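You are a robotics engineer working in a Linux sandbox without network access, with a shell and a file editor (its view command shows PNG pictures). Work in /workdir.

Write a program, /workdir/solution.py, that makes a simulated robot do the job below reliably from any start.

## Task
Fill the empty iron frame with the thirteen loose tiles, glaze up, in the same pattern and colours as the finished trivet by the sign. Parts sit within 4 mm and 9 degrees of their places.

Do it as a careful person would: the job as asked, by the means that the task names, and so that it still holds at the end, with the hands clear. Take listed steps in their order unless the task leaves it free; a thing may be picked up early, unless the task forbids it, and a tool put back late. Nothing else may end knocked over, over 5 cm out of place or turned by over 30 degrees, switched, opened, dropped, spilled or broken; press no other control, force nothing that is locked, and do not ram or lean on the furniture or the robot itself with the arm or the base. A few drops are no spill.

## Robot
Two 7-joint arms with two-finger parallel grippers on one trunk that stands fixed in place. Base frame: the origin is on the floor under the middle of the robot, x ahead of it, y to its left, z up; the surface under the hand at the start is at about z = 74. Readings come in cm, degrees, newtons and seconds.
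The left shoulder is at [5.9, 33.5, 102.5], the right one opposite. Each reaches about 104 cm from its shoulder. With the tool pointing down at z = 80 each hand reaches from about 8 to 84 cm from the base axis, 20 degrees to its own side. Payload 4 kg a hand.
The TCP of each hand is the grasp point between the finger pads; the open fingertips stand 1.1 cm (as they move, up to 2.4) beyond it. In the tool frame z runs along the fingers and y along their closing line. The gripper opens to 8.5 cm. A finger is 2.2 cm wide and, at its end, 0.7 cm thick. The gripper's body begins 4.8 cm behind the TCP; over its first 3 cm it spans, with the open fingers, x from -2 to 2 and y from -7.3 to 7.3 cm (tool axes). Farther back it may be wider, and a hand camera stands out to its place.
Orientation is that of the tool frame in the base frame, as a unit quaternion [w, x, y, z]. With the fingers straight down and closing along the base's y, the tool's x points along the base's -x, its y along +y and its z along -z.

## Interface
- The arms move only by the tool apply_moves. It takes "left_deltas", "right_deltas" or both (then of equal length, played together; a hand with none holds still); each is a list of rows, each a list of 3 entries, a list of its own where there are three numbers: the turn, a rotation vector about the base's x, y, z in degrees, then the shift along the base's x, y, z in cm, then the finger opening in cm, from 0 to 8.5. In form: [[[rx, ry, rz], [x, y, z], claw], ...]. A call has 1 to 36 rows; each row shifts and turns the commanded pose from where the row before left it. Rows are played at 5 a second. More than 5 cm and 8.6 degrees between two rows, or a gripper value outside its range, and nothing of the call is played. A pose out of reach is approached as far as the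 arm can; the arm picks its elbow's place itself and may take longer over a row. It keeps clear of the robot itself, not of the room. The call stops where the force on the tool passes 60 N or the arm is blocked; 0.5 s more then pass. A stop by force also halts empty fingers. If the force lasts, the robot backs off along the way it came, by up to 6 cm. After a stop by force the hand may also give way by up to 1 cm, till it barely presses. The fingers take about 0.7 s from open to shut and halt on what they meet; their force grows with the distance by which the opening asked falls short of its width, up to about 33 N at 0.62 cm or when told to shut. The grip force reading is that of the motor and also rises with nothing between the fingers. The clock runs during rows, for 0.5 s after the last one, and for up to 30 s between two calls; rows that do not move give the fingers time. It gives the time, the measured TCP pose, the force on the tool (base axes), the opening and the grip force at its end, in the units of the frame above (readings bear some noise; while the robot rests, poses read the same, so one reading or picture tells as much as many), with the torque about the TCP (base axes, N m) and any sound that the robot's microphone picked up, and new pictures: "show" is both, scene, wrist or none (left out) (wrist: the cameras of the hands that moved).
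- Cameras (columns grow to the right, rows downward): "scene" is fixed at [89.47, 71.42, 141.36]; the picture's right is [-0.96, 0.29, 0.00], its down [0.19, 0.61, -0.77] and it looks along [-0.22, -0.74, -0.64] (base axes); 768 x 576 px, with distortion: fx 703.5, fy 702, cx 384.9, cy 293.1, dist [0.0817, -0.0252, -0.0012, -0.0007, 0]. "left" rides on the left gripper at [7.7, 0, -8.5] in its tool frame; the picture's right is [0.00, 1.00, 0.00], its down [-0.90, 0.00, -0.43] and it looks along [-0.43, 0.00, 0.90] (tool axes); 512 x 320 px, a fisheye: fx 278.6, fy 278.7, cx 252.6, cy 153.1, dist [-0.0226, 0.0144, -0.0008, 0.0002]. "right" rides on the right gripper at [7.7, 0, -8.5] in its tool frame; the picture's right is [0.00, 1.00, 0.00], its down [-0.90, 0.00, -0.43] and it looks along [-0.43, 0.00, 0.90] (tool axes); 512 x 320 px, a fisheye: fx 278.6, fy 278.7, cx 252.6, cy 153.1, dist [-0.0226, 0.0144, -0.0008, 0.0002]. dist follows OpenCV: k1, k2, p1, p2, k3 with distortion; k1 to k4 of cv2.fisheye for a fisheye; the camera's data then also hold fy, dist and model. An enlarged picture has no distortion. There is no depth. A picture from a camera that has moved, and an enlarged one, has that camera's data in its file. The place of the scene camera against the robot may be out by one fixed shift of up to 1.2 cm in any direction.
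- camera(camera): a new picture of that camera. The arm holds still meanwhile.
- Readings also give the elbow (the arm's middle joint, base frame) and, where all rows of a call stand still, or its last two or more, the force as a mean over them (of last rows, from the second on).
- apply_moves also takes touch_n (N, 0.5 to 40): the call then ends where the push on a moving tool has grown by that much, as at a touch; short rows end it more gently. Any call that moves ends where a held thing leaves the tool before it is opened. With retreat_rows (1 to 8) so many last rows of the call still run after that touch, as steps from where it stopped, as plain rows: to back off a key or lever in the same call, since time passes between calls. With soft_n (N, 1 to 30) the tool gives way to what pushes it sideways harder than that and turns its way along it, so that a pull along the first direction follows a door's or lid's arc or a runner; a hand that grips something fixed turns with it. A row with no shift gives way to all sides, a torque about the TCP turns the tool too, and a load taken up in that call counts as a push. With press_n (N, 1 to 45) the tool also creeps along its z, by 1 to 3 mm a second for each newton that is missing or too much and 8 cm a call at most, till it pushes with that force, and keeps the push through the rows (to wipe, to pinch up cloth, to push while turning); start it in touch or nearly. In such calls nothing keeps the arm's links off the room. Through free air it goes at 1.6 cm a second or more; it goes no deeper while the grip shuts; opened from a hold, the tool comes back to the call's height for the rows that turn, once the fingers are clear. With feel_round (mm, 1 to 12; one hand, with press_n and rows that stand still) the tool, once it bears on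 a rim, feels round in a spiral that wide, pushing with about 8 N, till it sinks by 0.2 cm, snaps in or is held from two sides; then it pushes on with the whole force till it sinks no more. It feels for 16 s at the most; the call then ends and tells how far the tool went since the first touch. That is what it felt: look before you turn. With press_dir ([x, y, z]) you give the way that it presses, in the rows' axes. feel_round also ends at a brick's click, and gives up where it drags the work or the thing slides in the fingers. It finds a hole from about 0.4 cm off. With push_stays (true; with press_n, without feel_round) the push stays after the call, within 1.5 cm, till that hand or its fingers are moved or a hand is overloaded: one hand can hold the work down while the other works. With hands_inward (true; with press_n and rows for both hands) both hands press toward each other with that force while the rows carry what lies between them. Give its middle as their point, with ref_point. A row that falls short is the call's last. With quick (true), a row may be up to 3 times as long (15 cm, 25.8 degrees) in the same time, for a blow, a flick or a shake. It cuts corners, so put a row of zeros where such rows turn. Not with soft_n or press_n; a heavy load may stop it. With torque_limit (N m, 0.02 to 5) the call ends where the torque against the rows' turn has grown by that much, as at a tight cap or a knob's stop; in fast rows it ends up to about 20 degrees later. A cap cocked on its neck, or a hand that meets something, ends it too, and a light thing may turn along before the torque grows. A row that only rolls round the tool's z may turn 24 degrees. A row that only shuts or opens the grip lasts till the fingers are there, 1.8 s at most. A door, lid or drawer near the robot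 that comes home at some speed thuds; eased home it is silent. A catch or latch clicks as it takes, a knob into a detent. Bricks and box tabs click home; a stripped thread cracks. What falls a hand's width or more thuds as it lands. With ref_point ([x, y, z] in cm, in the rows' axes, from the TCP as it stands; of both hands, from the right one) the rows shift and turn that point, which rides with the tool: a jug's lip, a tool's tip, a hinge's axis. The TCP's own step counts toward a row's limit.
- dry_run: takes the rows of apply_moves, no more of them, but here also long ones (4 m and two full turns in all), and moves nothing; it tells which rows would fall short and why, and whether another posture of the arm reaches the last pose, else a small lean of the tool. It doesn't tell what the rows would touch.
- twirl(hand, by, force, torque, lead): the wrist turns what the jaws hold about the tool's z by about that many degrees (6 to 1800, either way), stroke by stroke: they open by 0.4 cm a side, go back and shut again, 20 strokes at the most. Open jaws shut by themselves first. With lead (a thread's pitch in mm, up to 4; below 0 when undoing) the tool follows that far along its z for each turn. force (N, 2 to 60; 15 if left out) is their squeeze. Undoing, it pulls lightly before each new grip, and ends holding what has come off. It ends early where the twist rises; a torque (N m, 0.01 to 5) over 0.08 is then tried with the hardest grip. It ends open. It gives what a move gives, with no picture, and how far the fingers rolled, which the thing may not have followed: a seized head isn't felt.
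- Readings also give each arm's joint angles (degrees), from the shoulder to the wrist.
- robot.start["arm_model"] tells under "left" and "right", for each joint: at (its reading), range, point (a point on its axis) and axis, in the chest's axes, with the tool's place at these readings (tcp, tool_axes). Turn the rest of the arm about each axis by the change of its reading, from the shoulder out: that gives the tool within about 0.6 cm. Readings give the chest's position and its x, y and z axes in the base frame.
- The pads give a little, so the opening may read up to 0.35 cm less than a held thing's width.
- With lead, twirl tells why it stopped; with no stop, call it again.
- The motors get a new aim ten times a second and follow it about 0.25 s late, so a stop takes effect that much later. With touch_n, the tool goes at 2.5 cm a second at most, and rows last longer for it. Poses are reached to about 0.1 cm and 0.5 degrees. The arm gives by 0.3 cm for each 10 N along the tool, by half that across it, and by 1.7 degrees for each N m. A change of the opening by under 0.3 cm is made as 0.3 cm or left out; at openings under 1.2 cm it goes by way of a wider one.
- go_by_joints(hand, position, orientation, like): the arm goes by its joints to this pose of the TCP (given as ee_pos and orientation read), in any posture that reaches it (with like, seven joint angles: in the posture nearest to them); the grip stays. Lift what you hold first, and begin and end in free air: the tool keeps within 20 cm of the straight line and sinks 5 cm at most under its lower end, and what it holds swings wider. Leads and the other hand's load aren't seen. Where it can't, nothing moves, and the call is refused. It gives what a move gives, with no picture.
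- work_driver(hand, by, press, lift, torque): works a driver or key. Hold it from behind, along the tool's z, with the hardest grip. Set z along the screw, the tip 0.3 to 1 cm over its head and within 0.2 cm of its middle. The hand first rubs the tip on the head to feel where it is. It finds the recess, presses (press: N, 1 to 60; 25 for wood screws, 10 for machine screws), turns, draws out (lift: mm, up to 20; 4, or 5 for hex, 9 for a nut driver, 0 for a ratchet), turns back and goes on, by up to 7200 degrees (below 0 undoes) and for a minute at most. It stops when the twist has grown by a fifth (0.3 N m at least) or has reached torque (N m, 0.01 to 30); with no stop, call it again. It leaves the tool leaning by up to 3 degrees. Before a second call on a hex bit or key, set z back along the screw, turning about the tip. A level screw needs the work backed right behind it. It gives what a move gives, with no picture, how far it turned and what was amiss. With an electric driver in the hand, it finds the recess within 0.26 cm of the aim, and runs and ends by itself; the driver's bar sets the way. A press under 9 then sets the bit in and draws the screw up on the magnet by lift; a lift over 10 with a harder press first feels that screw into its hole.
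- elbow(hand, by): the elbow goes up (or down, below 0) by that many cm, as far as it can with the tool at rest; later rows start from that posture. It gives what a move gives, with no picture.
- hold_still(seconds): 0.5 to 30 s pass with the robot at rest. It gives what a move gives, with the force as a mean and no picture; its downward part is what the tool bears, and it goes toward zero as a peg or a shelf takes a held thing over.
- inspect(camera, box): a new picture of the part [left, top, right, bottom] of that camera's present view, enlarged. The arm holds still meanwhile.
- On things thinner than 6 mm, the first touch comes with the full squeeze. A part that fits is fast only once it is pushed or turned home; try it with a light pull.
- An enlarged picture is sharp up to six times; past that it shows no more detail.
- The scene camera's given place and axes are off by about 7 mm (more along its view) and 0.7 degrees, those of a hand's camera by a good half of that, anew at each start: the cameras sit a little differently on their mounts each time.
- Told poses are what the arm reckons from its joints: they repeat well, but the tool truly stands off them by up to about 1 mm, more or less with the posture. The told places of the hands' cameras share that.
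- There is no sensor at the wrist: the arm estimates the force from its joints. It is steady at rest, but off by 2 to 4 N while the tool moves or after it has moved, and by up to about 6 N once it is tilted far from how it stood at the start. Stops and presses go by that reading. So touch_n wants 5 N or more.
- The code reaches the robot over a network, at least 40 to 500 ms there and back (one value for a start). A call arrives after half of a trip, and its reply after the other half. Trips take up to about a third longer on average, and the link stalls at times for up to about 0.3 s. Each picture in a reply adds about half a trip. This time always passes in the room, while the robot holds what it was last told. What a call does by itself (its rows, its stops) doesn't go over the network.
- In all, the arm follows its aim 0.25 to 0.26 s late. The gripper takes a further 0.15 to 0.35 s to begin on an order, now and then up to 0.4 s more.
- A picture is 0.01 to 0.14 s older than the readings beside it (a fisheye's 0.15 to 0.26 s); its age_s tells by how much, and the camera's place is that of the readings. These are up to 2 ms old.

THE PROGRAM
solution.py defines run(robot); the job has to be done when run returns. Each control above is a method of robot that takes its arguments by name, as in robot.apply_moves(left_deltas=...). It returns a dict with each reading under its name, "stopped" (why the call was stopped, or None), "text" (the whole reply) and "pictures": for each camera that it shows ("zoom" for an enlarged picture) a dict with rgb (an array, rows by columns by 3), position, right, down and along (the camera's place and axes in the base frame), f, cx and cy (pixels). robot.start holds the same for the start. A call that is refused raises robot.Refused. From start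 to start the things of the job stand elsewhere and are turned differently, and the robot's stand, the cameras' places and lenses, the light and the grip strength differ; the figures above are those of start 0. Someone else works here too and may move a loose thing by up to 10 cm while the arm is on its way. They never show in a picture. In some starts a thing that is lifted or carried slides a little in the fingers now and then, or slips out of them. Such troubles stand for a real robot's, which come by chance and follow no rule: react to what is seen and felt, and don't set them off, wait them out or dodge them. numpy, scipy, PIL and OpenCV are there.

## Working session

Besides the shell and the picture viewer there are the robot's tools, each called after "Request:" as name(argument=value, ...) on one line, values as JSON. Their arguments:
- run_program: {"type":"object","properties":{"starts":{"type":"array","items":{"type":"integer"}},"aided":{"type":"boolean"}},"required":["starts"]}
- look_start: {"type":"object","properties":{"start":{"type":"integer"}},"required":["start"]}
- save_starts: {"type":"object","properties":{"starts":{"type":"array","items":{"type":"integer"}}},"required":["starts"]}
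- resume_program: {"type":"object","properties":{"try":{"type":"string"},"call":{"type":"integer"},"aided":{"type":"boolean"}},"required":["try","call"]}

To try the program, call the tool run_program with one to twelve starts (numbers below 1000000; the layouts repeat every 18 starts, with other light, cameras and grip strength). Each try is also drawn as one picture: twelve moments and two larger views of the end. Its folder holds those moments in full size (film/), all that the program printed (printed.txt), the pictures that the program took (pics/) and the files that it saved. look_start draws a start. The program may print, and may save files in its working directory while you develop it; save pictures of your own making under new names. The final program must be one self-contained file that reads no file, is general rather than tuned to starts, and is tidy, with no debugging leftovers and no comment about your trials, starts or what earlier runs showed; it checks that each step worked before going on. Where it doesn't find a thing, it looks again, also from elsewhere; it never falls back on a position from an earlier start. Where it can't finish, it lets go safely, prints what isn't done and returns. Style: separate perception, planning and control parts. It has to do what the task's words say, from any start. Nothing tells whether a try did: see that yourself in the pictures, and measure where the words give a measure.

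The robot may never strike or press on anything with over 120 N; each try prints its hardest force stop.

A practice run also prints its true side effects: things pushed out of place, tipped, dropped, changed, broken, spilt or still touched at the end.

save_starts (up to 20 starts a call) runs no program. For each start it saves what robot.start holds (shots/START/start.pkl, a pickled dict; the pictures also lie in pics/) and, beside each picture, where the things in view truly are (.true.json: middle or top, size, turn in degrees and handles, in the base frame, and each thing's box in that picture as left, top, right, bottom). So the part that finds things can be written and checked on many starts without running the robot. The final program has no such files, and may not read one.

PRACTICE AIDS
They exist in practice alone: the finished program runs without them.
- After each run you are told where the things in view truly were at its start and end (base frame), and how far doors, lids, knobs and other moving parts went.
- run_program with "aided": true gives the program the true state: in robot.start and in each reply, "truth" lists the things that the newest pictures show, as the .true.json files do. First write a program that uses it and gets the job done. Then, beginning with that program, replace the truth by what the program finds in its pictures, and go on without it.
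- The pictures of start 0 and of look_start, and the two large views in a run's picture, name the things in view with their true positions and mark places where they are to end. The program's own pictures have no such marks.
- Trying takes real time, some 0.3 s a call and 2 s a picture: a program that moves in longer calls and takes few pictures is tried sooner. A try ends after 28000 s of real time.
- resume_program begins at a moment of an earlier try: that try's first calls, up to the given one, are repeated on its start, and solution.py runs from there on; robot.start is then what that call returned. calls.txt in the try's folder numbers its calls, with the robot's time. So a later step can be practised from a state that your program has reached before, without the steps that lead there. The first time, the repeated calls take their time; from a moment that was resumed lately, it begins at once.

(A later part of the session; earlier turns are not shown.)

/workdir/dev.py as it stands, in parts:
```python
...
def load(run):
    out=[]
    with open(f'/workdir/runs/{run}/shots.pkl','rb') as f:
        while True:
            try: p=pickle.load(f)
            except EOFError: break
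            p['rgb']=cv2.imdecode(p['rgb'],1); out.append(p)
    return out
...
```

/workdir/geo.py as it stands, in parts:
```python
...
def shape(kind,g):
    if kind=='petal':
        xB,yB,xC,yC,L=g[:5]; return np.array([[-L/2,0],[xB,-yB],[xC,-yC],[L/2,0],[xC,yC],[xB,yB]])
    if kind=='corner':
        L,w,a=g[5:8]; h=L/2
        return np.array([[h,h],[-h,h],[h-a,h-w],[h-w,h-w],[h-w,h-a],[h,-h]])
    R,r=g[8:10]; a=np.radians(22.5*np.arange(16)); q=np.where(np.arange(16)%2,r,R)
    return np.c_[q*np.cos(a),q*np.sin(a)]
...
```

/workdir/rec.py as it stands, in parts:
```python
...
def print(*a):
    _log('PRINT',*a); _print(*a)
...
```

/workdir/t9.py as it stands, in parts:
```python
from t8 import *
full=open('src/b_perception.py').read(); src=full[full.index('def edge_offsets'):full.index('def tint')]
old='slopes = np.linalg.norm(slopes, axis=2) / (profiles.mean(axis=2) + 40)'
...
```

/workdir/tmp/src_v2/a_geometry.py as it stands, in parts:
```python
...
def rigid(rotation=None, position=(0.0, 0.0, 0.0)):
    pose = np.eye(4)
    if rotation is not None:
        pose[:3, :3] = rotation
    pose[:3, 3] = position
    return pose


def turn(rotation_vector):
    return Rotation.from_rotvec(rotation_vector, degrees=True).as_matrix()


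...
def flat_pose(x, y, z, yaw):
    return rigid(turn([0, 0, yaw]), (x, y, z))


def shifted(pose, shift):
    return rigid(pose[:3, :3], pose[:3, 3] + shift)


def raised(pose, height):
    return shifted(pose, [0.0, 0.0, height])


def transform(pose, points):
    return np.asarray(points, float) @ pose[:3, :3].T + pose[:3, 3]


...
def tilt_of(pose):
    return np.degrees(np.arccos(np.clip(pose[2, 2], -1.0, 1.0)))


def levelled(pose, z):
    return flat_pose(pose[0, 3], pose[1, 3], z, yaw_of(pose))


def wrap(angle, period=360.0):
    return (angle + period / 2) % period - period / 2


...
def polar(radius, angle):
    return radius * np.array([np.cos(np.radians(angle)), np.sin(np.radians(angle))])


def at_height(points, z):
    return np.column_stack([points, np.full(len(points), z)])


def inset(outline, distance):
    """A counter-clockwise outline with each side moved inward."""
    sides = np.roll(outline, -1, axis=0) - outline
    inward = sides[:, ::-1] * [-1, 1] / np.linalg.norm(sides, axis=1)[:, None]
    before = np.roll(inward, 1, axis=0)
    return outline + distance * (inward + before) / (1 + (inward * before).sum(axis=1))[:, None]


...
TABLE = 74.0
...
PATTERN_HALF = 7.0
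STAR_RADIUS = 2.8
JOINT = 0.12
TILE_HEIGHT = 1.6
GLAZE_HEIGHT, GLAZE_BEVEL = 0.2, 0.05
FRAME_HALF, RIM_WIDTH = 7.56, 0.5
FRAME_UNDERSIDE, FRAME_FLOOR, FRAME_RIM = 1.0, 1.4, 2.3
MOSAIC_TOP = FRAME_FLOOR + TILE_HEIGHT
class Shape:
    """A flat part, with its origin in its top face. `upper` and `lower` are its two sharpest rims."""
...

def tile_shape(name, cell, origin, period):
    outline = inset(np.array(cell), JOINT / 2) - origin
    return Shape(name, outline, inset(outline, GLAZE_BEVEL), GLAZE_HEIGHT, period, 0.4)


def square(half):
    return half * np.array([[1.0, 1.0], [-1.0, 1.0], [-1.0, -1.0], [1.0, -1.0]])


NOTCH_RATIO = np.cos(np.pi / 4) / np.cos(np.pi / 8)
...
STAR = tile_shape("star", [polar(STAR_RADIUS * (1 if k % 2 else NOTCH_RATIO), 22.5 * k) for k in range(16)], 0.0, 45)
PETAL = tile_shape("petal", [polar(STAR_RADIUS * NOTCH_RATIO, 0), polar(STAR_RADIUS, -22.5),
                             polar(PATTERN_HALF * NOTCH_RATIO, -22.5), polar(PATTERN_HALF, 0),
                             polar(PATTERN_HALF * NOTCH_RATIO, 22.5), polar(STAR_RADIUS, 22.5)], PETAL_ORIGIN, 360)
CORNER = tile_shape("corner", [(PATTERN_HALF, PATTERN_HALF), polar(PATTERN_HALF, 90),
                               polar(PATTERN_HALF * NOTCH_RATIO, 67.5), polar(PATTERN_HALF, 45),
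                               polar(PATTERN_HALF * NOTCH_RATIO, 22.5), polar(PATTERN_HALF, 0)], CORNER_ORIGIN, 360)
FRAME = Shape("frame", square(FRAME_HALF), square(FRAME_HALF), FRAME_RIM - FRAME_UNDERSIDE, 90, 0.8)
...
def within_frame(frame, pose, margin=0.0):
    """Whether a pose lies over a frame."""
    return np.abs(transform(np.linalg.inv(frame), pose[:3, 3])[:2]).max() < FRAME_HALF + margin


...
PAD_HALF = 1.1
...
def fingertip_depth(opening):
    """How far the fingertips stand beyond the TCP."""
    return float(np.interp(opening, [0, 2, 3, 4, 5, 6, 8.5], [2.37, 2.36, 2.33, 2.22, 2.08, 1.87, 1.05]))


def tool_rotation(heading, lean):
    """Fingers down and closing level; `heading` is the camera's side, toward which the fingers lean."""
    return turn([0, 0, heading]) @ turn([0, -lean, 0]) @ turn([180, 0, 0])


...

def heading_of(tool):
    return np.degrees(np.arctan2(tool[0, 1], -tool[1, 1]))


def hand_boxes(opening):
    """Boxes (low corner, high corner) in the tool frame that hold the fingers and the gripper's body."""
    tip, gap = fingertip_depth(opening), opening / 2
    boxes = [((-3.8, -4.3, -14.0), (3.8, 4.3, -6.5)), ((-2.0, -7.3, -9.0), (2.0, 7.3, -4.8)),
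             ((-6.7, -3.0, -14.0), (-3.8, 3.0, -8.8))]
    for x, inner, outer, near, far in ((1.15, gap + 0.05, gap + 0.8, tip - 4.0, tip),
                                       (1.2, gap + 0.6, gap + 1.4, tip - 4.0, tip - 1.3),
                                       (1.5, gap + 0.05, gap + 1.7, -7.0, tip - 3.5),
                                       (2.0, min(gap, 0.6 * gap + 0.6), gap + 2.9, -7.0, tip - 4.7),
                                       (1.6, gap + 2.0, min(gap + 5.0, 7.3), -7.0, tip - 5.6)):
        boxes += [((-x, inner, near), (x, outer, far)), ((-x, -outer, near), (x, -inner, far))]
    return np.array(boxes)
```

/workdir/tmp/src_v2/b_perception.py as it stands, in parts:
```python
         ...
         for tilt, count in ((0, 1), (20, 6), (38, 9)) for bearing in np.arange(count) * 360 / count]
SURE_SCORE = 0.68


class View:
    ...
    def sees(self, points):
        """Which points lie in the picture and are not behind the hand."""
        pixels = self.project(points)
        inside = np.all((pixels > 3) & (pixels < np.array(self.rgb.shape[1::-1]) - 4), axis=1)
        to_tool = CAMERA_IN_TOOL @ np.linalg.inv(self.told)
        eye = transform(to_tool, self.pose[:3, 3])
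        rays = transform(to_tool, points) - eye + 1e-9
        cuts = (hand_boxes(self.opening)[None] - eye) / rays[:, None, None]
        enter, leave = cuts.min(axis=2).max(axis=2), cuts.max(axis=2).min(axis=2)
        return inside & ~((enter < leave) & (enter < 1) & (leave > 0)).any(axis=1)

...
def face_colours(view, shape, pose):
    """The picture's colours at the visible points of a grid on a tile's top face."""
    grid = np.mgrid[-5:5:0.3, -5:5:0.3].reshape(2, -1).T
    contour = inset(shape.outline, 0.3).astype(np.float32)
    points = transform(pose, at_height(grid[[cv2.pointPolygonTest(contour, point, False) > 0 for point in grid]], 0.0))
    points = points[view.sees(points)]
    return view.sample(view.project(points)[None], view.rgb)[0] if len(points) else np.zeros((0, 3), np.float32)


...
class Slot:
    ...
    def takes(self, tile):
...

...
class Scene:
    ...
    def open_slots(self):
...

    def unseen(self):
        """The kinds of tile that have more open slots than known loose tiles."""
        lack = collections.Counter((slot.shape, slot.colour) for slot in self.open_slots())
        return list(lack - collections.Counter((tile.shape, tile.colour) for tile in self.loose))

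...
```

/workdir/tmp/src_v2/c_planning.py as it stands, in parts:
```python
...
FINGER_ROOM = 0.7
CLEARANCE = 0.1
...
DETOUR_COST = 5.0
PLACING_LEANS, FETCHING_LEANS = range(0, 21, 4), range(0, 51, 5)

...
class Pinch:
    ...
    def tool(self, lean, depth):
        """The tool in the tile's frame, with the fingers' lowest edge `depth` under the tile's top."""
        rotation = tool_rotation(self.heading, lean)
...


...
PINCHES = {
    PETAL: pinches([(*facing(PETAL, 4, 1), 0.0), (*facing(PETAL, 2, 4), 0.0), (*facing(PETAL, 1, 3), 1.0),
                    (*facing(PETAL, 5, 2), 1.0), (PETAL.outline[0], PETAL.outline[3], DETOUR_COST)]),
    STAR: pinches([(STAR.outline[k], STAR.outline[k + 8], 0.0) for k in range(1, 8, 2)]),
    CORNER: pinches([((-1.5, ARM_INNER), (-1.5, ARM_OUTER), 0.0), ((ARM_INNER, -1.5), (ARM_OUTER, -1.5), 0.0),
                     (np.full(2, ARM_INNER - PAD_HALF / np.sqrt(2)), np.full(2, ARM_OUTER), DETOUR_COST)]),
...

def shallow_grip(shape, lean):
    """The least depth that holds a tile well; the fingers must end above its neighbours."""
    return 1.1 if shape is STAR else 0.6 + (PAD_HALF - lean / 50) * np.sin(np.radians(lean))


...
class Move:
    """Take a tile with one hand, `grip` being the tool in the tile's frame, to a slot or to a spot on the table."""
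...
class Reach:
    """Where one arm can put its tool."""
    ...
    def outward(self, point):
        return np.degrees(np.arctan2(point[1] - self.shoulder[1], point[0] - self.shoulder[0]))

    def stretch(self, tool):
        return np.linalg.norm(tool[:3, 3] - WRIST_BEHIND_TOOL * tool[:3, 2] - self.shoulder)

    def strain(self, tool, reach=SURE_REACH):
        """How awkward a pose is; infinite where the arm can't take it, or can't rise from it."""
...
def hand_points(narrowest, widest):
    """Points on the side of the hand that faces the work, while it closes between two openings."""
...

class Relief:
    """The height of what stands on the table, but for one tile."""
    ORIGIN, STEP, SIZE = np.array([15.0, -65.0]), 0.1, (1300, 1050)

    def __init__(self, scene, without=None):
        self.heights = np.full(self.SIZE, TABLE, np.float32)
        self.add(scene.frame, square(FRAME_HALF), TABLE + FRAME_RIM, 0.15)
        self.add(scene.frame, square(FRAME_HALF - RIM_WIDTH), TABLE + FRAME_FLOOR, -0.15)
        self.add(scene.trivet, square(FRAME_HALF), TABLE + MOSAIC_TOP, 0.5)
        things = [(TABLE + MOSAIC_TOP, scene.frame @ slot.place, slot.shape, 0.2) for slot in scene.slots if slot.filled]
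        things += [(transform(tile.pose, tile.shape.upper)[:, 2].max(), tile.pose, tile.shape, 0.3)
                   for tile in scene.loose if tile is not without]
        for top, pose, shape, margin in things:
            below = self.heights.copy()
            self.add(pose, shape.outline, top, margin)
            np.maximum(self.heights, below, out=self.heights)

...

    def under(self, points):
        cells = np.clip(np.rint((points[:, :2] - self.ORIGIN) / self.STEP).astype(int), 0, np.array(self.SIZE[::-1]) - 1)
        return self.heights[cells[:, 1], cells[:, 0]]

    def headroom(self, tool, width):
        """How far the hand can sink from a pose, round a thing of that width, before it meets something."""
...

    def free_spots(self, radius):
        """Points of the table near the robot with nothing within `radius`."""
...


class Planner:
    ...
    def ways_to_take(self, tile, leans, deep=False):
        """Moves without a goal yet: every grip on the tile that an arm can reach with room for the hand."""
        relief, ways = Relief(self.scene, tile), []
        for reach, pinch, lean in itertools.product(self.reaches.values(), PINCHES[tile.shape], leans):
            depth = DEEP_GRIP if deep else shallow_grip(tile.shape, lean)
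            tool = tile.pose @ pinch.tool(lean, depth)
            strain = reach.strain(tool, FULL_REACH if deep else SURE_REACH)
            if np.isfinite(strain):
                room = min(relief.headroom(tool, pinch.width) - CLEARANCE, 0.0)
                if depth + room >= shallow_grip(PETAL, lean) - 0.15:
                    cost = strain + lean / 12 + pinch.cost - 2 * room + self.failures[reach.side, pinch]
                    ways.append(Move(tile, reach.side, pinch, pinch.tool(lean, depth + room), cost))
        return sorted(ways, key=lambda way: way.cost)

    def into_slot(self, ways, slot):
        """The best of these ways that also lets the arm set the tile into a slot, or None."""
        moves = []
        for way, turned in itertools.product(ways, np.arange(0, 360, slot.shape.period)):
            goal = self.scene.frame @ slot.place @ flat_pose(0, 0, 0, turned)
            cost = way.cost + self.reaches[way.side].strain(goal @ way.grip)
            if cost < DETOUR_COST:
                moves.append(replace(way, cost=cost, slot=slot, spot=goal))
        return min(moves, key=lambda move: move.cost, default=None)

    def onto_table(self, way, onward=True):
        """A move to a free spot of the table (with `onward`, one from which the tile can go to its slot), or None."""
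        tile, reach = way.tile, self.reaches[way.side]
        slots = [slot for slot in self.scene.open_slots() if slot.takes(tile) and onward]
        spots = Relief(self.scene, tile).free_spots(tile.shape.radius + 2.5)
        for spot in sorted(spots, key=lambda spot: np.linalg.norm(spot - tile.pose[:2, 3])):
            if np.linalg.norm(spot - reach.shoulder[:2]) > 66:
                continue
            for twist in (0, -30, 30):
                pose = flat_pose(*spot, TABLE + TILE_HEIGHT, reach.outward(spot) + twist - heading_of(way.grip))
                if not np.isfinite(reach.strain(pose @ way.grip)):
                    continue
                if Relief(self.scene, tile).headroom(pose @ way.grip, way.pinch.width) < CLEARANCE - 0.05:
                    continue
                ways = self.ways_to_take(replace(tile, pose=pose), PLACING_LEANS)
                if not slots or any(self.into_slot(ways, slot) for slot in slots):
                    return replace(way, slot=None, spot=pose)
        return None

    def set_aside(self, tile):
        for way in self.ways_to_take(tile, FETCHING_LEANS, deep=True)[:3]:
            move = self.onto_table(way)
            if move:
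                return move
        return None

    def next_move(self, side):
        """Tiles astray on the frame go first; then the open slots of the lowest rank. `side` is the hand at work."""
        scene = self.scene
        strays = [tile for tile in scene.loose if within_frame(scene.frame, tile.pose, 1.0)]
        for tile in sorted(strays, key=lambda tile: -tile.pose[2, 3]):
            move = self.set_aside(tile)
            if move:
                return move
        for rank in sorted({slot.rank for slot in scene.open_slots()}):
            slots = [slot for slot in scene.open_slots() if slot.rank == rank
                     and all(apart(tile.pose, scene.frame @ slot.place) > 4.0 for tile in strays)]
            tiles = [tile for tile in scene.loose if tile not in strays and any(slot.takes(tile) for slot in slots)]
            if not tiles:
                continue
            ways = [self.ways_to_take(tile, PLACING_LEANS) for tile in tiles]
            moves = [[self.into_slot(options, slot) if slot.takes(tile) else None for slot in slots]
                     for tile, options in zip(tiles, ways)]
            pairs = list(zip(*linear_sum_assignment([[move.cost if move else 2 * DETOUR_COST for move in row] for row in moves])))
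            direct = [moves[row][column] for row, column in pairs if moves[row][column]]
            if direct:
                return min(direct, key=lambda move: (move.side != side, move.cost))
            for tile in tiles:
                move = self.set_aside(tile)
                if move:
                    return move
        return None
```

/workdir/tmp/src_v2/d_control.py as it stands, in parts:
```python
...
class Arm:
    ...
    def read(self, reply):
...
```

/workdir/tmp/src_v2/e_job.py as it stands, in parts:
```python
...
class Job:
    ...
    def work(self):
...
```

View /workdir/tmp/m.png

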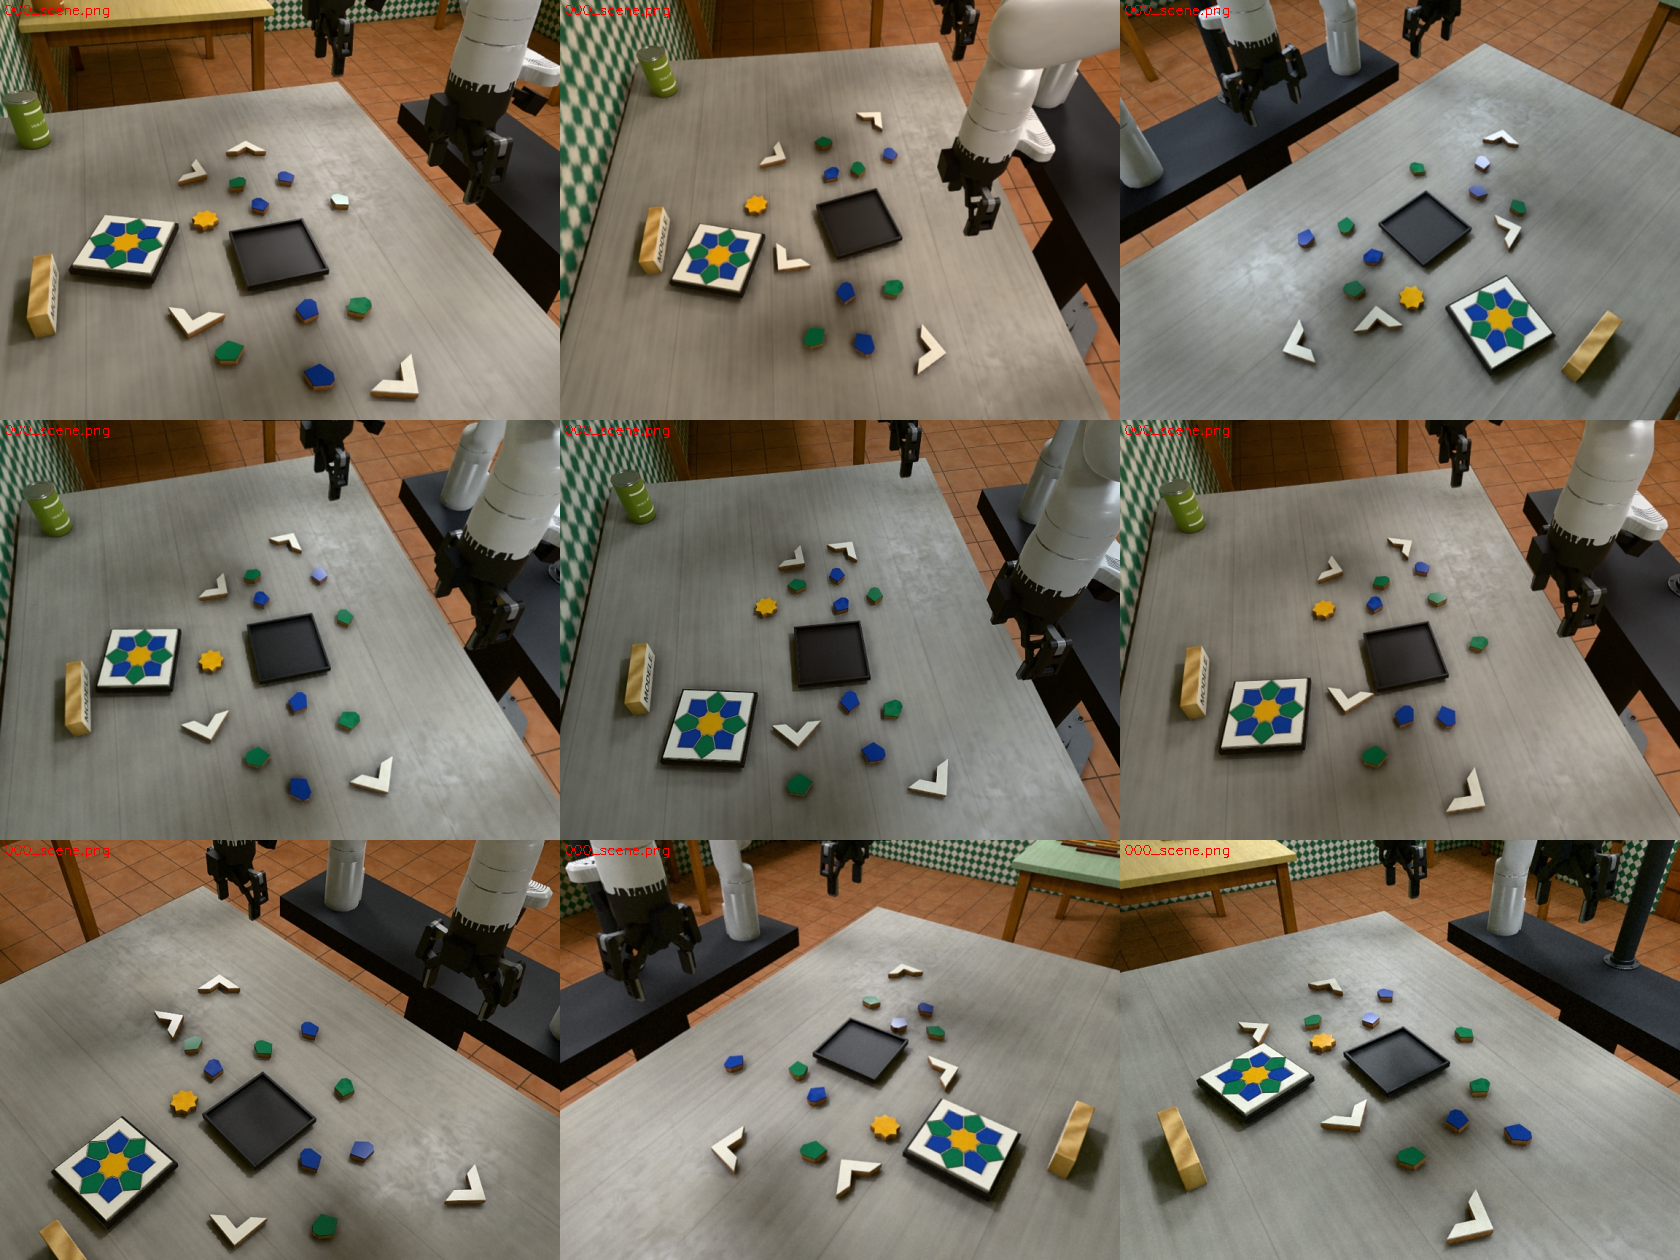

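```bash
cd /workdir && python3 - <<'EOF'
p='src/a_geometry.py'; s=open(p).read()
s=s.replace('''def tile_shape(name, cell, origin, period):
    outline = inset(np.array(cell), JOINT / 2) - origin
    return Shape(name, outline, inset(outline, GLAZE_BEVEL), GLAZE_HEIGHT, period, 0.4)
''','''class TileShape(Shape):
    """A tile that fills a cell of the pattern, with points on its `face`, at its `corners` and all over its `skin`."""

    def __init__(self, name, cell, origin, period):
        outline = inset(np.array(cell), JOINT / 2) - origin
        super().__init__(name, outline, inset(outline, GLAZE_BEVEL), GLAZE_HEIGHT, period, 0.4)
        self.face = at_height(self.grid(0.3, 0.3), 0.0)
        self.corners = np.vstack([at_height(outline, z) for z in (0.0, -TILE_HEIGHT)])
        layer = np.vstack([outline, self.lower_marks[:, :2], self.grid(0.7, 0.3)])
        self.skin = np.vstack([at_height(layer, z) for z in np.linspace(0.0, -TILE_HEIGHT, 4)])

    def grid(self, spacing, margin):
        """The points of a square grid that lie at least `margin` inside the outline."""
        points = spacing * np.mgrid[-20:21, -20:21].reshape(2, -1).T
        contour = self.outline.astype(np.float32)
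        return points[[cv2.pointPolygonTest(contour, point, True) >= margin for point in points]]
''')
s=s.replace('tile_shape(','TileShape(')
s=s.replace('''PETAL = TileShape("petal", [polar(STAR_RADIUS * NOTCH_RATIO, 0), polar(STAR_RADIUS, -22.5),
                             polar(PATTERN_HALF * NOTCH_RATIO, -22.5), polar(PATTERN_HALF, 0),
                             polar(''','''PETAL = TileShape("petal", [polar(STAR_RADIUS * NOTCH_RATIO, 0), polar(STAR_RADIUS, -22.5),
                            polar(PATTERN_HALF * NOTCH_RATIO, -22.5), polar(PATTERN_HALF, 0),
                            polar(''')
s=s.replace('''polar(PATTERN_HALF, 90),
                               polar(PATTERN_HALF * NOTCH_RATIO, 67.5), polar(PATTERN_HALF, 45),
                               polar(''','''polar(PATTERN_HALF, 90),
                              polar(PATTERN_HALF * NOTCH_RATIO, 67.5), polar(PATTERN_HALF, 45),
                              polar(''')
s=s.replace('''def tool_rotation(heading, lean):
    """Fingers down and closing level; `heading` is the camera's side, toward which the fingers lean."""
    return turn([0, 0, heading]) @ turn([0, -lean, 0]) @ turn([180, 0, 0])
''','''def tool_rotation(heading, lean, roll=0.0):
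    """Fingers down; `heading` is the camera's side, toward which they lean. Their closing line dips by `roll`."""
    return Rotation.from_euler("ZXY", [heading, roll + 180, lean], degrees=True).as_matrix()
''')
s=s.replace('''def heading_of(tool):
    return np.degrees(np.arctan2(tool[0, 1], -tool[1, 1]))
''','''def heading_of(tool):
    return np.degrees(np.arctan2(tool[0, 1], -tool[1, 1]))


def backed_off(tool, distance):
    """The tool moved as steeply up as it can without a shift along its closing line."""
    way = np.array([0.0, 0.0, 1.0]) - tool[2, 1] * tool[:3, 1]
    return shifted(tool, distance * way / np.linalg.norm(way))
''')
s=s.replace('''    """Boxes (low corner, high corner) in the tool frame that hold the fingers and the gripper's body."""''','''    """Boxes (low corner, high corner) in the tool frame that hold the gripper's body, its camera and its fingers."""''')
s=s.replace('''((-6.7, -3.0, -14.0), (-3.8, 3.0, -8.8))]''','''((-6.7, -3.0, -14.0), (-3.8, 3.0, -8.8)), ((6.0, -3.0, -14.0), (10.5, 3.0, -6.5))]''')
open(p,'w').write(s)
p='src/b_perception.py'; s=open(p).read()
s=s.replace('(enter < 1) & (leave > 0)','(enter > 0) & (enter < 1)')
s=s.replace('''    grid = np.mgrid[-5:5:0.3, -5:5:0.3].reshape(2, -1).T
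    contour = inset(shape.outline, 0.3).astype(np.float32)
    points = transform(pose, at_height(grid[[cv2.pointPolygonTest(contour, point, False) > 0 for point in grid]], 0.0))
''','''    points = transform(pose, shape.face)
''')
open(p,'w').write(s)
EOF
python3 - <<'EOF'
import sys; sys.path.insert(0,'/workdir')
from dev import *
for h,l,r in ((20,30,0),(-70,-10,25)):
    a=tool_rotation(h,l,r); b=turn([0,0,h])@turn([r,0,0])@turn([0,-l,0])@turn([180,0,0]); print(np.abs(a-b).max(), a[2], heading_of(a))
for sh in (PETAL,CORNER,STAR): print(sh.name,sh.outline.round(2).tolist(),len(sh.face),len(sh.skin),len(sh.grid(0.8,0.6)))
for sh in PINCHES: print([ (np.round(p.centre,2).tolist(),round(p.width,2)) for p in PINCHES[sh][::2]])
print(len(hand_points(3.0,4.4)))
EOF
cd /workdir; python3 - <<'EOF'
import json
for st in range(18):
    T=json.load(open(f'/workdir/shots/{st}/pics/000_scene.true.json'))['things']
    c=[t['centre'] for t in T if 'tile' in t['name']]
    import numpy as np
    c=np.array(c); f=[t['centre'] for t in T if 'frame' in t['name']]
    print(st,c.min(0)[:2],c.max(0)[:2],f,[ (t['name'],t['centre']) for t in T if 'tile' not in t['name'] and 'frame' not in t['name']][:3] if st<3 else '')
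EOF
```

```text
1.1102230246251565e-16 [ 0.5   0.   -0.87] 20.0
1.1102230246251565e-16 [-0.16 -0.42 -0.89] -70.0
petal [[-2.24, 0.0], [-1.82, -1.03], [0.49, -1.98], [2.47, 0.0], [0.49, 1.98], [-1.82, 1.03]] 83 196 8
corner [[2.14, 2.14], [-4.66, 2.14], [-2.72, 0.21], [0.21, 0.21], [0.21, -2.72], [2.14, -4.66]] 145 344 1
star [[2.08, -0.0], [2.51, 1.04], [1.47, 1.47], [1.04, 2.51], [0.0, 2.08], [-1.04, 2.51], [-1.47, 1.47], [-2.51, 1.04], [-2.08, 0.0], [-2.51, -1.04], [-1.47, -1.47], [-1.04, -2.51], [-0.0, -2.08], [1.04, -2.51], [1.47, -1.47], [2.51, -1.04]] 133 276 9
[([-0.21, 0.29], np.float64(3.66)), ([-0.21, -0.29], np.float64(3.66)), ([-0.49, 0.3], np.float64(3.75)), ([-0.49, -0.3], np.float64(3.75)), ([0.11, 0.0], np.float64(4.71))]
[([-0.0, 0.0], np.float64(5.43)), ([0.0, -0.0], np.float64(5.43)), ([0.0, 0.0], np.float64(5.43)), ([0.0, 0.0], np.float64(5.43))]
[([-1.5, 1.17], np.float64(1.93)), ([1.17, -1.5], np.float64(1.93)), ([0.79, 0.79], np.float64(3.83))]
3358
0 [ 50.4 -30.9] [84.7 34.1] [[68.0, 5.0, 75.1]] []
1 [ 53.2 -28.5] [87.  34.7] [[64.3, 5.0, 75.1]] []
2 [ 50.2 -31.6] [80.1 38.8] [[67.1, 3.7, 75.1]] []
3 [ 50.3 -27.5] [85.  33.2] [[65.2, 3.6, 75.1]] 
4 [ 51.1 -28. ] [90.4 39.6] [[64.0, 5.3, 75.1]] 
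5 [ 55.3 -26.7] [81.8 33.4] [[68.8, 4.6, 75.1]] 
6 [ 49.2 -29.4] [83.2 40.6] [[64.8, 6.2, 75.1]] 
7 [ 49.4 -28.3] [81.3 36.6] [[65.9, 6.6, 75.1]] 
8 [ 49.  -27.2] [82.6 37.4] [[65.8, 5.0, 75.1]] 
9 [ 46.7 -28.2] [85.2 37.5] [[69.9, 4.3, 75.1]] 
10 [ 49.5 -29.7] [93.9 29.9] [[64.9, 6.3, 75.1]] 
11 [ 46.8 -26.2] [94.5 33.8] [[63.3, 3.9, 75.1]] 
12 [ 51.2 -30.7] [83.1 37.6] [[64.7, 5.3, 75.1]] 
13 [ 45.9 -28.3] [82.5 39.3] [[65.3, 5.9, 75.1]] 
14 [ 50.  -28.8] [88.9 37.3] [[67.6, 3.5, 75.1]] 
15 [ 48.  -28.3] [89.  34.7] [[68.4, 4.7, 75.1]] 
16 [ 50.1 -28.8] [88.7 37.9] [[67.3, 3.8, 75.1]] 
17 [ 51.1 -28.6] [83.8 36.7] [[63.3, 5.6, 75.1]] 
```

```bash
cd /workdir && python3 - <<'EOF'
p='src/a_geometry.py'; s=open(p).read()
s=s.replace('''def at_height(points, z):''','''def bearing_of(vector):
    return np.degrees(np.arctan2(vector[1], vector[0]))


def at_height(points, z):''')
s=s.replace('''    return np.degrees(np.arctan2(tool[0, 1], -tool[1, 1]))
''','''    return wrap(bearing_of(tool[:, 1]) + 90)
''')
s=s.replace('''        return points[[cv2.pointPolygonTest(contour, point, True) >= margin for point in points]]
''','''        return points[[cv2.pointPolygonTest(contour, point, True) >= margin for point in points]]

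    def top(self, pose):
        return transform(pose, self.corners)[:, 2].max()

    def bottom(self, pose):
        return transform(pose, self.corners)[:, 2].min()
''')
open(p,'w').write(s)

p='src/c_planning.py'; s=open(p).read()
old=s[s.index('PLACING_LEANS, FETCHING_LEANS'):s.index('def shallow_grip(')]
new='''PLACING_LEANS, FETCHING_LEANS, SLANTED_LEANS = range(0, 21, 4), range(0, 51, 5), range(-15, 46, 15)
MAX_ROLL = 42.0
SURE_TO_FALL_FLAT = 52.0
APPROACH = 2.3


class Setback(Exception):
    """A step did not work; the job goes on from a fresh look at the table."""


@dataclass(frozen=True)
class Pinch:
    """Where the pads meet a tile, in its frame: the point between them, their closing line and their distance."""
    centre: tuple
    line: tuple
    width: float
    cost: float

    def level_grip(self, lean, depth):
        """The tool in the frame of a level tile, with the fingers' lowest edge `depth` under its top."""
        heading = bearing_of(self.line) + 90
        rotation = tool_rotation(heading, lean)
        low_edge = np.append(self.centre[:2] - polar(PAD_HALF - lean / 50, heading), -depth)
        return rigid(rotation, low_edge - rotation @ [-PAD_HALF, 0.0, fingertip_depth(self.width)])

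    def slanted_grips(self, pose):
        """The tools, in its frame, that come from above to a tile in any pose; each with a cost."""
        line = pose[:3, :3] @ self.line
        roll = -np.degrees(np.arcsin(np.clip(line[2], -1.0, 1.0)))
        for lean in SLANTED_LEANS if abs(roll) <= MAX_ROLL else ():
            rotation = pose[:3, :3].T @ tool_rotation(bearing_of(line) + 90, lean, roll)
            for bite, slide in itertools.product((1.0, 0.65, 0.35), (0.0, -0.6, 0.6)):
                on_pad = [slide, 0.0, fingertip_depth(self.width) - bite]
                yield rigid(rotation, self.centre - rotation @ on_pad), (abs(lean) + abs(roll)) / 25 + 1 / bite + abs(slide)


def pinches(pairs):
    """Both ways of putting the pads on each (point, opposite point, cost)."""
    return [Pinch(tuple((one + other) / 2), tuple(sign * (other - one) / width), width, cost)
            for one, other, cost in pairs for width in [np.linalg.norm(other - one)] for sign in (1, -1)]


def side_pinches(*pairs):
    return pinches((np.append(one, -0.25), np.append(other, -0.25), cost) for one, other, cost in pairs)


def face_pinches(shape):
    return pinches((point, point - [0, 0, TILE_HEIGHT], 1.0) for point in at_height(shape.grid(0.6, 0.6), 0.0))


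def facing(shape, vertex, side):
    """A vertex of a shape, and the point opposite it on a side."""
    point, start, end = (shape.outline[k % len(shape.outline)] for k in (vertex, side, side + 1))
    return point, start + (end - start) * ((point - start) @ (end - start)) / ((end - start) @ (end - start))


ARM_OUTER, ARM_INNER = CORNER.outline[0, 0], CORNER.outline[3, 0]
PINCHES = {
    PETAL: side_pinches((*facing(PETAL, 4, 1), 0.0), (*facing(PETAL, 2, 4), 0.0), (*facing(PETAL, 1, 3), 1.0),
                        (*facing(PETAL, 5, 2), 1.0), (*PETAL.outline[[0, 3]], DETOUR_COST),
                        (*PETAL.outline[[2, 4]], DETOUR_COST)),
    STAR: side_pinches(*[(*STAR.outline[[k, k + 8]], 0.0) for k in range(1, 8, 2)]),
    CORNER: side_pinches(((-1.5, ARM_INNER), (-1.5, ARM_OUTER), 0.0), ((ARM_INNER, -1.5), (ARM_OUTER, -1.5), 0.0),
                         (np.full(2, ARM_INNER - PAD_HALF / np.sqrt(2)), np.full(2, ARM_OUTER), DETOUR_COST)),
}


'''
s=s.replace(old,new)
s=s.replace('''        return np.degrees(np.arctan2(point[1] - self.shoulder[1], point[0] - self.shoulder[0]))
''','''        return bearing_of(point[:2] - self.shoulder[:2])
''')
s=s.replace('''    def stretch(self, tool):''','''    def covers(self, point):
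        """Whether a point of the table is one at which this arm might work."""
        return point[0] > 38 and np.linalg.norm(point[:2] - self.shoulder[:2]) < 95 and abs(point[1]) < 55

    def stretch(self, tool):''')
s=s.replace('''class Relief:
''','''def hand_bottom(tool, opening):
    """The height of the hand's lowest point."""
    return transform(tool, hand_points(round(opening, 1), round(opening, 1)))[:, 2].min()


def hand_meets(tool, opening, points):
    local, boxes = transform(np.linalg.inv(tool), points)[:, None], hand_boxes(opening)
    return bool(np.all((local > boxes[:, 0]) & (local < boxes[:, 1]), axis=2).any())


class Relief:
''')
old=s[s.index('        self.add(scene.frame, square(FRAME_HALF), TABLE + FRAME_RIM'):s.index('    def under(self')]
new='''        self.add(transform(scene.frame, at_height(square(FRAME_HALF + 0.15), 0.0)), TABLE + FRAME_RIM)
        self.add(transform(scene.frame, at_height(square(FRAME_HALF - RIM_WIDTH - 0.15), 0.0)), TABLE + FRAME_FLOOR)
        self.add(transform(scene.trivet, at_height(square(FRAME_HALF + 0.5), 0.0)), TABLE + MOSAIC_TOP)
        tiles = [(slot.shape, scene.frame @ slot.place, 0.2) for slot in scene.slots if slot.filled]
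        tiles += [(tile.shape, tile.pose, 0.3) for tile in scene.loose if tile is not without]
        for shape, pose, margin in tiles:
            below = self.heights.copy()
            for depth in np.linspace(0.0, TILE_HEIGHT, 1 if tilt_of(pose) < LEVEL_TILT else 17):
                self.add(transform(pose, at_height(inset(shape.outline, -margin), -depth)), shape.top(pose))
            np.maximum(self.heights, below, out=self.heights)

    def add(self, outline, height):
        cv2.fillPoly(self.heights, [np.rint((outline[:, :2] - self.ORIGIN) / self.STEP).astype(np.int32)], float(height))

'''
s=s.replace(old,new)
s=s.replace('pinch.tool(lean','pinch.level_grip(lean')
s=s.replace('''every grip on the tile that an arm can reach with room for the hand."""''','''every grip on a level tile that an arm can reach with room for the hand."""''')
s=s.replace('''    def into_slot(self, ways, slot):''','''    def ways_to_rescue(self, tile):
        """The same, best first, for a tile that may lie in any way."""
        relief, skin = Relief(self.scene, tile), transform(tile.pose, tile.shape.skin)
        ways = [Move(tile, reach.side, pinch, grip,
                     cost + pinch.cost / 3 + reach.strain(tile.pose @ grip) + 3 * self.failures[reach.side, pinch])
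                for pinch in PINCHES[tile.shape] + face_pinches(tile.shape)
                for grip, cost in pinch.slanted_grips(tile.pose) for reach in self.reaches.values()]
        for way in sorted((way for way in ways if np.isfinite(way.cost)), key=lambda way: way.cost):
            tool, width = tile.pose @ way.grip, way.pinch.width
            path = [backed_off(tool, distance) for distance in np.linspace(0, APPROACH, 4)]
            if not hand_meets(tool, width + 0.1, skin) and all(
                    relief.headroom(pose, width) > CLEARANCE and not hand_meets(pose, width + FINGER_ROOM, skin)
                    for pose in path + [raised(path[-1], 1.5), raised(path[-1], 3.0)]):
                yield way

    def into_slot(self, ways, slot):''')
old=s[s.index('    def onto_table(self'):s.index('    def next_move(')]
new='''    def onto_table(self, way, onward=True):
        """A move that lays a tile, as level as the grip allows, on a free spot of the table; or None.
        With `onward`, it is a spot from which the tile can go to its slot."""
        tile, reach, relief = way.tile, self.reaches[way.side], Relief(self.scene, way.tile)
        up = way.grip[2, :3]
        lean = np.clip(np.degrees(np.arctan2(up[0], 1e-6 - up[2])), SLANTED_LEANS[0], FETCHING_LEANS[-1])
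        roll = np.clip(-np.degrees(np.arcsin(np.clip(up[1], -1.0, 1.0))), -MAX_ROLL, MAX_ROLL)
        lying = rigid(tool_rotation(0, lean, roll) @ way.grip[:3, :3].T)
        bottom = tile.shape.bottom(lying)
        drop = max(0.0, bottom + CLEARANCE - hand_bottom(lying @ way.grip, way.pinch.width + FINGER_ROOM))
        if tilt_of(lying) > SURE_TO_FALL_FLAT or drop > 0.8:
            return None
        slots = [slot for slot in self.scene.open_slots() if slot.takes(tile) and onward]
        spots = [spot for spot in relief.free_spots(tile.shape.radius + 2.5) if np.linalg.norm(spot - reach.shoulder[:2]) < 66]
        for spot, twist in itertools.product(sorted(spots, key=lambda spot: np.linalg.norm(spot - tile.pose[:2, 3])), (0, -30, 30)):
            pose = flat_pose(*spot, TABLE + drop - bottom, reach.outward(spot) + twist) @ lying
            if np.isfinite(reach.strain(pose @ way.grip)) and relief.headroom(pose @ way.grip, way.pinch.width) > -0.2:
                ways = self.ways_to_take(replace(tile, pose=levelled(pose, TABLE + TILE_HEIGHT)), PLACING_LEANS)
                if not slots or any(self.into_slot(ways, slot) for slot in slots):
                    return replace(way, slot=None, spot=pose)
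        return None

    def set_aside(self, tile):
        level_ways = self.ways_to_take(tile, FETCHING_LEANS, deep=True)[:3] if tilt_of(tile.pose) < LEVEL_TILT else []
        moves = (self.onto_table(way) for way in itertools.chain(level_ways, self.ways_to_rescue(tile)))
        return next(filter(None, moves), None)

'''
s=s.replace(old,new)
s=s.replace('''        """Tiles astray on the frame go first;''','''        """Tiles that lie astray go first;''')
s=s.replace('''if within_frame(scene.frame, tile.pose, 1.0)]
        for tile in sorted(strays, key=lambda tile: -tile.pose[2, 3]):''','''if scene.is_astray(tile)]
        for tile in sorted(strays, key=lambda tile: -tile.shape.top(tile.pose)):''')
s=s.replace('scene.frame @ slot.place) > 4.0 for tile in strays)]','scene.frame @ slot.place) > 7.0 for tile in strays)]')
open(p,'w').write(s)

p='src/b_perception.py'; s=open(p).read()
s=s.replace('''    def unseen(self):''','''    def is_astray(self, tile):
        """Whether a loose tile lies otherwise than flat on the table."""
        return (tilt_of(tile.pose) > LEVEL_TILT or tile.pose[2, 3] > TABLE + TILE_HEIGHT + 0.7
                or within_frame(self.frame, tile.pose, 1.0))

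    def unseen(self):''')
s=s.replace('''SURE_SCORE = 0.68
''','''SURE_SCORE = 0.68
LEVEL_TILT = 6.0
''')
open(p,'w').write(s)
EOF
python3 t4.py; cat > t26.py <<'EOF'
from dev import *
reaches={s:Reach(s,np.array([5.9,y,102.5])) for s,y in(('left',33.5),('right',-33.5))}
import re
for run in ('009_start3','009_start5','009_start7','009_start13','009_start14'):
    for l in open(f'runs/{run}/log.txt'):
        if l.startswith('SURVEYED') and 'odd [\'' in l: print(run,l.strip()[:260])
EOF
python3 t26.py | uniq | cut -c1-20,110-300
```

```text
0 13 0 wL0 wL20 wR12 wR12 yR16 bR0 bL8 bL0 bL16 gL0 gL8 gL16 gR0 2.1s
1 13 0 wL0 wL16 wR0 wR20 yR35> yR4 bR0 bR0 bL4 bL0 gL0 gL0 gR0 gR0 2.4s
2 13 0 wL0 wL12 wR8 wR8 yR12 bR0 bR0 bL0 bL8 gL0 gL8 gL12 gR0 2.2s
3 13 0 wL0 wR0 wR12 wL30> wL12 yL25> yL0 bL0 bL0 bL4 bR0 gR0 gL0 gL4 gL8 2.6s
4 13 0 wL0 wL16 wR0 wR35> wR4 yR16 bR0 bR12 bL0 bL0 gL0 gL0 gL8 gR0 2.4s
5 13 0 wL0 wL8 wR4 wR12 yR20 bR4 bR16 bL0 bL8 gL0 gL8 gL0 gR16 2.2s
6 13 0 wL0 wL20 wR0 wR12 yR16 bR0 bR0 bL0 bL0 gL0 gL0 gL16 gR0 2.1s
7 13 0 wL0 wL16 wR0 wR12 yR20 bR0 bR4 bL0 bL4 gL0 gL4 gL4 gR0 2.4s
8 13 0 wL0 wL8 wR8 wR4 yR20 bR0 bR0 bL0 bL4 gL0 gL4 gL20 gR0 2.2s
9 13 0 wL0 wL20 wR0 wR12 yR16 bR20 bL0 bL0 bL12 gL0 gL4 gL4 gR16 2.8s
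10 13 0 wL0 wL16 wR0 wR50> wR8 yR12 bR0 bL0 bL0 bL0 gL0 gL0 gL8 gR0 2.7s
11 13 0 wL0 wL8 wR0 wR40> wR12 yR16 bR0 bL0 bL0 bL0 gL0 gL4 gL4 gR0 2.5s
12 13 0 wL0 wL16 wR0 wR12 yR25> yR4 bR0 bL0 bL4 bL4 gL0 gL0 gL8 gR0 2.8s
13 13 0 wL0 wL20 wR0 wR16 yR20 bR0 bL0 bL4 bL0 gL0 gL4 gL4 gR0 2.2s
14 13 0 wL0 wL16 wR0 wR30> wL12 yR16 bR0 bR16 bL0 bL8 gL0 gL8 gL12 gR0 5.4s
15 13 0 wL0 wL8 wR0 wR35> wL12 yL20 bL0 bL8 bL0 bR4 gR16 gL0 gL8 gL4 8.6s
16 13 0 wL4 wR0 wL25> wL0 wR25> wL12 yR12 bR0 bR0 bL0 bL8 gL0 gL4 gL8 gR12 6.0s
17 13 0 wL0 wL16 wR0 wR20 yR16 bR0 bL0 bL0 bL8 gL0 gL0 gL4 gR8 2.3s
009_start5 SURVEYED pen 10 loose 10 unseen [] odd ['white corner(72.91 11.78 77.23 yaw -27.1 tilt 46.2)']
009_start5 SURVEYED pen 10 loose 10 unseen [] odd ['white corner(72.92 11.79 77.39 yaw -27.3 tilt 46.8)']
009_start5 SURVEYED pen 10 loose 10 unseen [] odd ['white corner(72.88 11.73 77.36 yaw -27.3 tilt 47.0)']
009_start5 SURVEYED pen 10 loose 10 unseen [] odd ['white corner(72.90 11.76 77.34 yaw -27.3 tilt 46.9)']
009_start5 SURVEYED pen 10 loose 10 unseen [] odd ['white corner(72.88 11.76 77.37 yaw -27.3 tilt 46.9)']
009_start5 SURVEYED pen 10 loose 10 unseen [] odd ['white corner(72.87 11.74 77.29 yaw -27.3 tilt 46.7)']
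009_start5 SURVEYED pen 10 loose 10 unseen [] odd ['white corner(72.90 11.75 77.37 yaw -27.2 tilt 46.9)']
009_start5 SURVEYED pen 10 loose 10 unseen [] odd ['white corner(72.89 11.73 77.35 yaw -27.3 tilt 46.9)']
009_start5 SURVEYED pen 10 loose 10 unseen [] odd ['white corner(72.91 11.76 77.35 yaw -27.3 tilt 46.8)']
009_start5 SURVEYED pen 10 loose 10 unseen [] odd ['white corner(72.90 11.76 77.23 yaw -27.1 tilt 46.1)']
009_start5 SURVEYED pen 10 loose 10 unseen [] odd ['white corner(72.89 11.78 77.31 yaw -27.2 tilt 46.7)']
009_start5 SURVEYED pen 10 loose 10 unseen [] odd ['white corner(72.91 11.73 77.42 yaw -27.3 tilt 47.0)']
009_start5 SURVEYED pen 10 loose 10 unseen [] odd ['white corner(72.88 11.74 77.34 yaw -27.3 tilt 46.8)']
009_start7 SURVEYED en 12 loose 12 unseen [] odd ['white corner(66.39 2.88 77.95 yaw 43.1 tilt 25.3)']
009_start13 SURVEYEDen 11 loose 11 unseen [] odd ['white corner(67.81 13.20 77.32 yaw -21.2 tilt 46.3)']
009_start13 SURVEYEDen 11 loose 11 unseen [] odd ['white corner(67.73 13.57 77.28 yaw -29.9 tilt 49.1)']
009_start13 SURVEYEDen 11 loose 11 unseen [] odd ['white corner(71.06 2.42 77.76 yaw -92.4 tilt 8.6)', 'white corner(67.70 13.54 77.28 yaw -30.0 tilt 49.0)']
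009_start13 SURVEYEDen 11 loose 11 unseen [] odd ['white corner(67.71 13.56 77.35 yaw -30.0 tilt 49.2)']
009_start13 SURVEYEDen 9 loose 9 unseen [] odd ['blue petal(62.01 2.90 77.57 yaw -138.4 tilt 45.9)', 'white corner(67.71 13.54 77.29 yaw -30.0 tilt 48.9)']
009_start13 SURVEYEDen 8 loose 8 unseen [] odd ['blue petal(62.25 3.04 77.59 yaw -138.2 tilt 45.9)', 'white corner(67.70 13.57 77.29 yaw -30.0 tilt 49.0)']
009_start13 SURVEYEDen 9 loose 9 unseen [] odd ['blue petal(61.09 7.77 77.00 yaw 135.5 tilt 0.0)', 'white corner(65.41 8.06 77.36 yaw -68.8 tilt 10.0)']
009_start13 SURVEYEDen 10 loose 10 unseen [] odd ['blue petal(61.10 7.74 77.00 yaw 135.7 tilt 0.0)', 'yellow star(61.93 2.30 77.00 yaw -3.2 tilt 0.0)']
009_start13 SURVEYEDen 6 loose 6 unseen [] odd ['blue petal(61.10 7.76 77.00 yaw 135.7 tilt 0.0)', 'yellow star(61.93 2.32 77.00 yaw -3.2 tilt 0.0)']
009_start14 SURVEYEDn 10 loose 10 unseen [] odd ['white corner(63.42 -1.30 77.00 yaw -178.1 tilt 0.0)', 'blue petal(63.97 -0.99 78.60 yaw -143.6 tilt 0.0)']
009_start14 SURVEYEDn 10 loose 10 unseen [] odd ['white corner(63.41 -1.29 77.00 yaw -178.1 tilt 0.0)']
009_start14 SURVEYEDn 10 loose 10 unseen [] odd ['white corner(61.53 -9.08 75.35 yaw 55.6 tilt 22.9)']
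009_start14 SURVEYEDn 10 loose 10 unseen [] odd ['white corner(61.53 -9.04 75.42 yaw 55.5 tilt 24.2)']
009_start14 SURVEYEDn 10 loose 10 unseen [] odd ['white corner(61.52 -9.08 75.37 yaw 55.6 tilt 24.2)']
009_start14 SURVEYEDn 10 loose 10 unseen [] odd ['white corner(61.52 -9.08 75.38 yaw 55.6 tilt 23.6)']
009_start14 SURVEYEDn 10 loose 10 unseen [] odd ['white corner(61.72 -8.84 74.84 yaw 54.9 tilt 5.3)']
009_start14 SURVEYEDn 10 loose 10 unseen [] odd ['white corner(64.06 -1.53 76.34 yaw -175.8 tilt 9.4)']
009_start14 SURVEYEDn 7 loose 7 unseen [] odd ['white corner(64.05 -1.54 76.35 yaw -175.8 tilt 9.3)']
009_start14 SURVEYEDn 7 loose 7 unseen [] odd ['white corner(64.04 -1.56 76.35 yaw -175.8 tilt 9.1)']
009_start14 SURVEYEDn 7 loose 7 unseen [] odd ['white corner(64.02 -1.55 76.35 yaw -175.9 tilt 9.2)']
```

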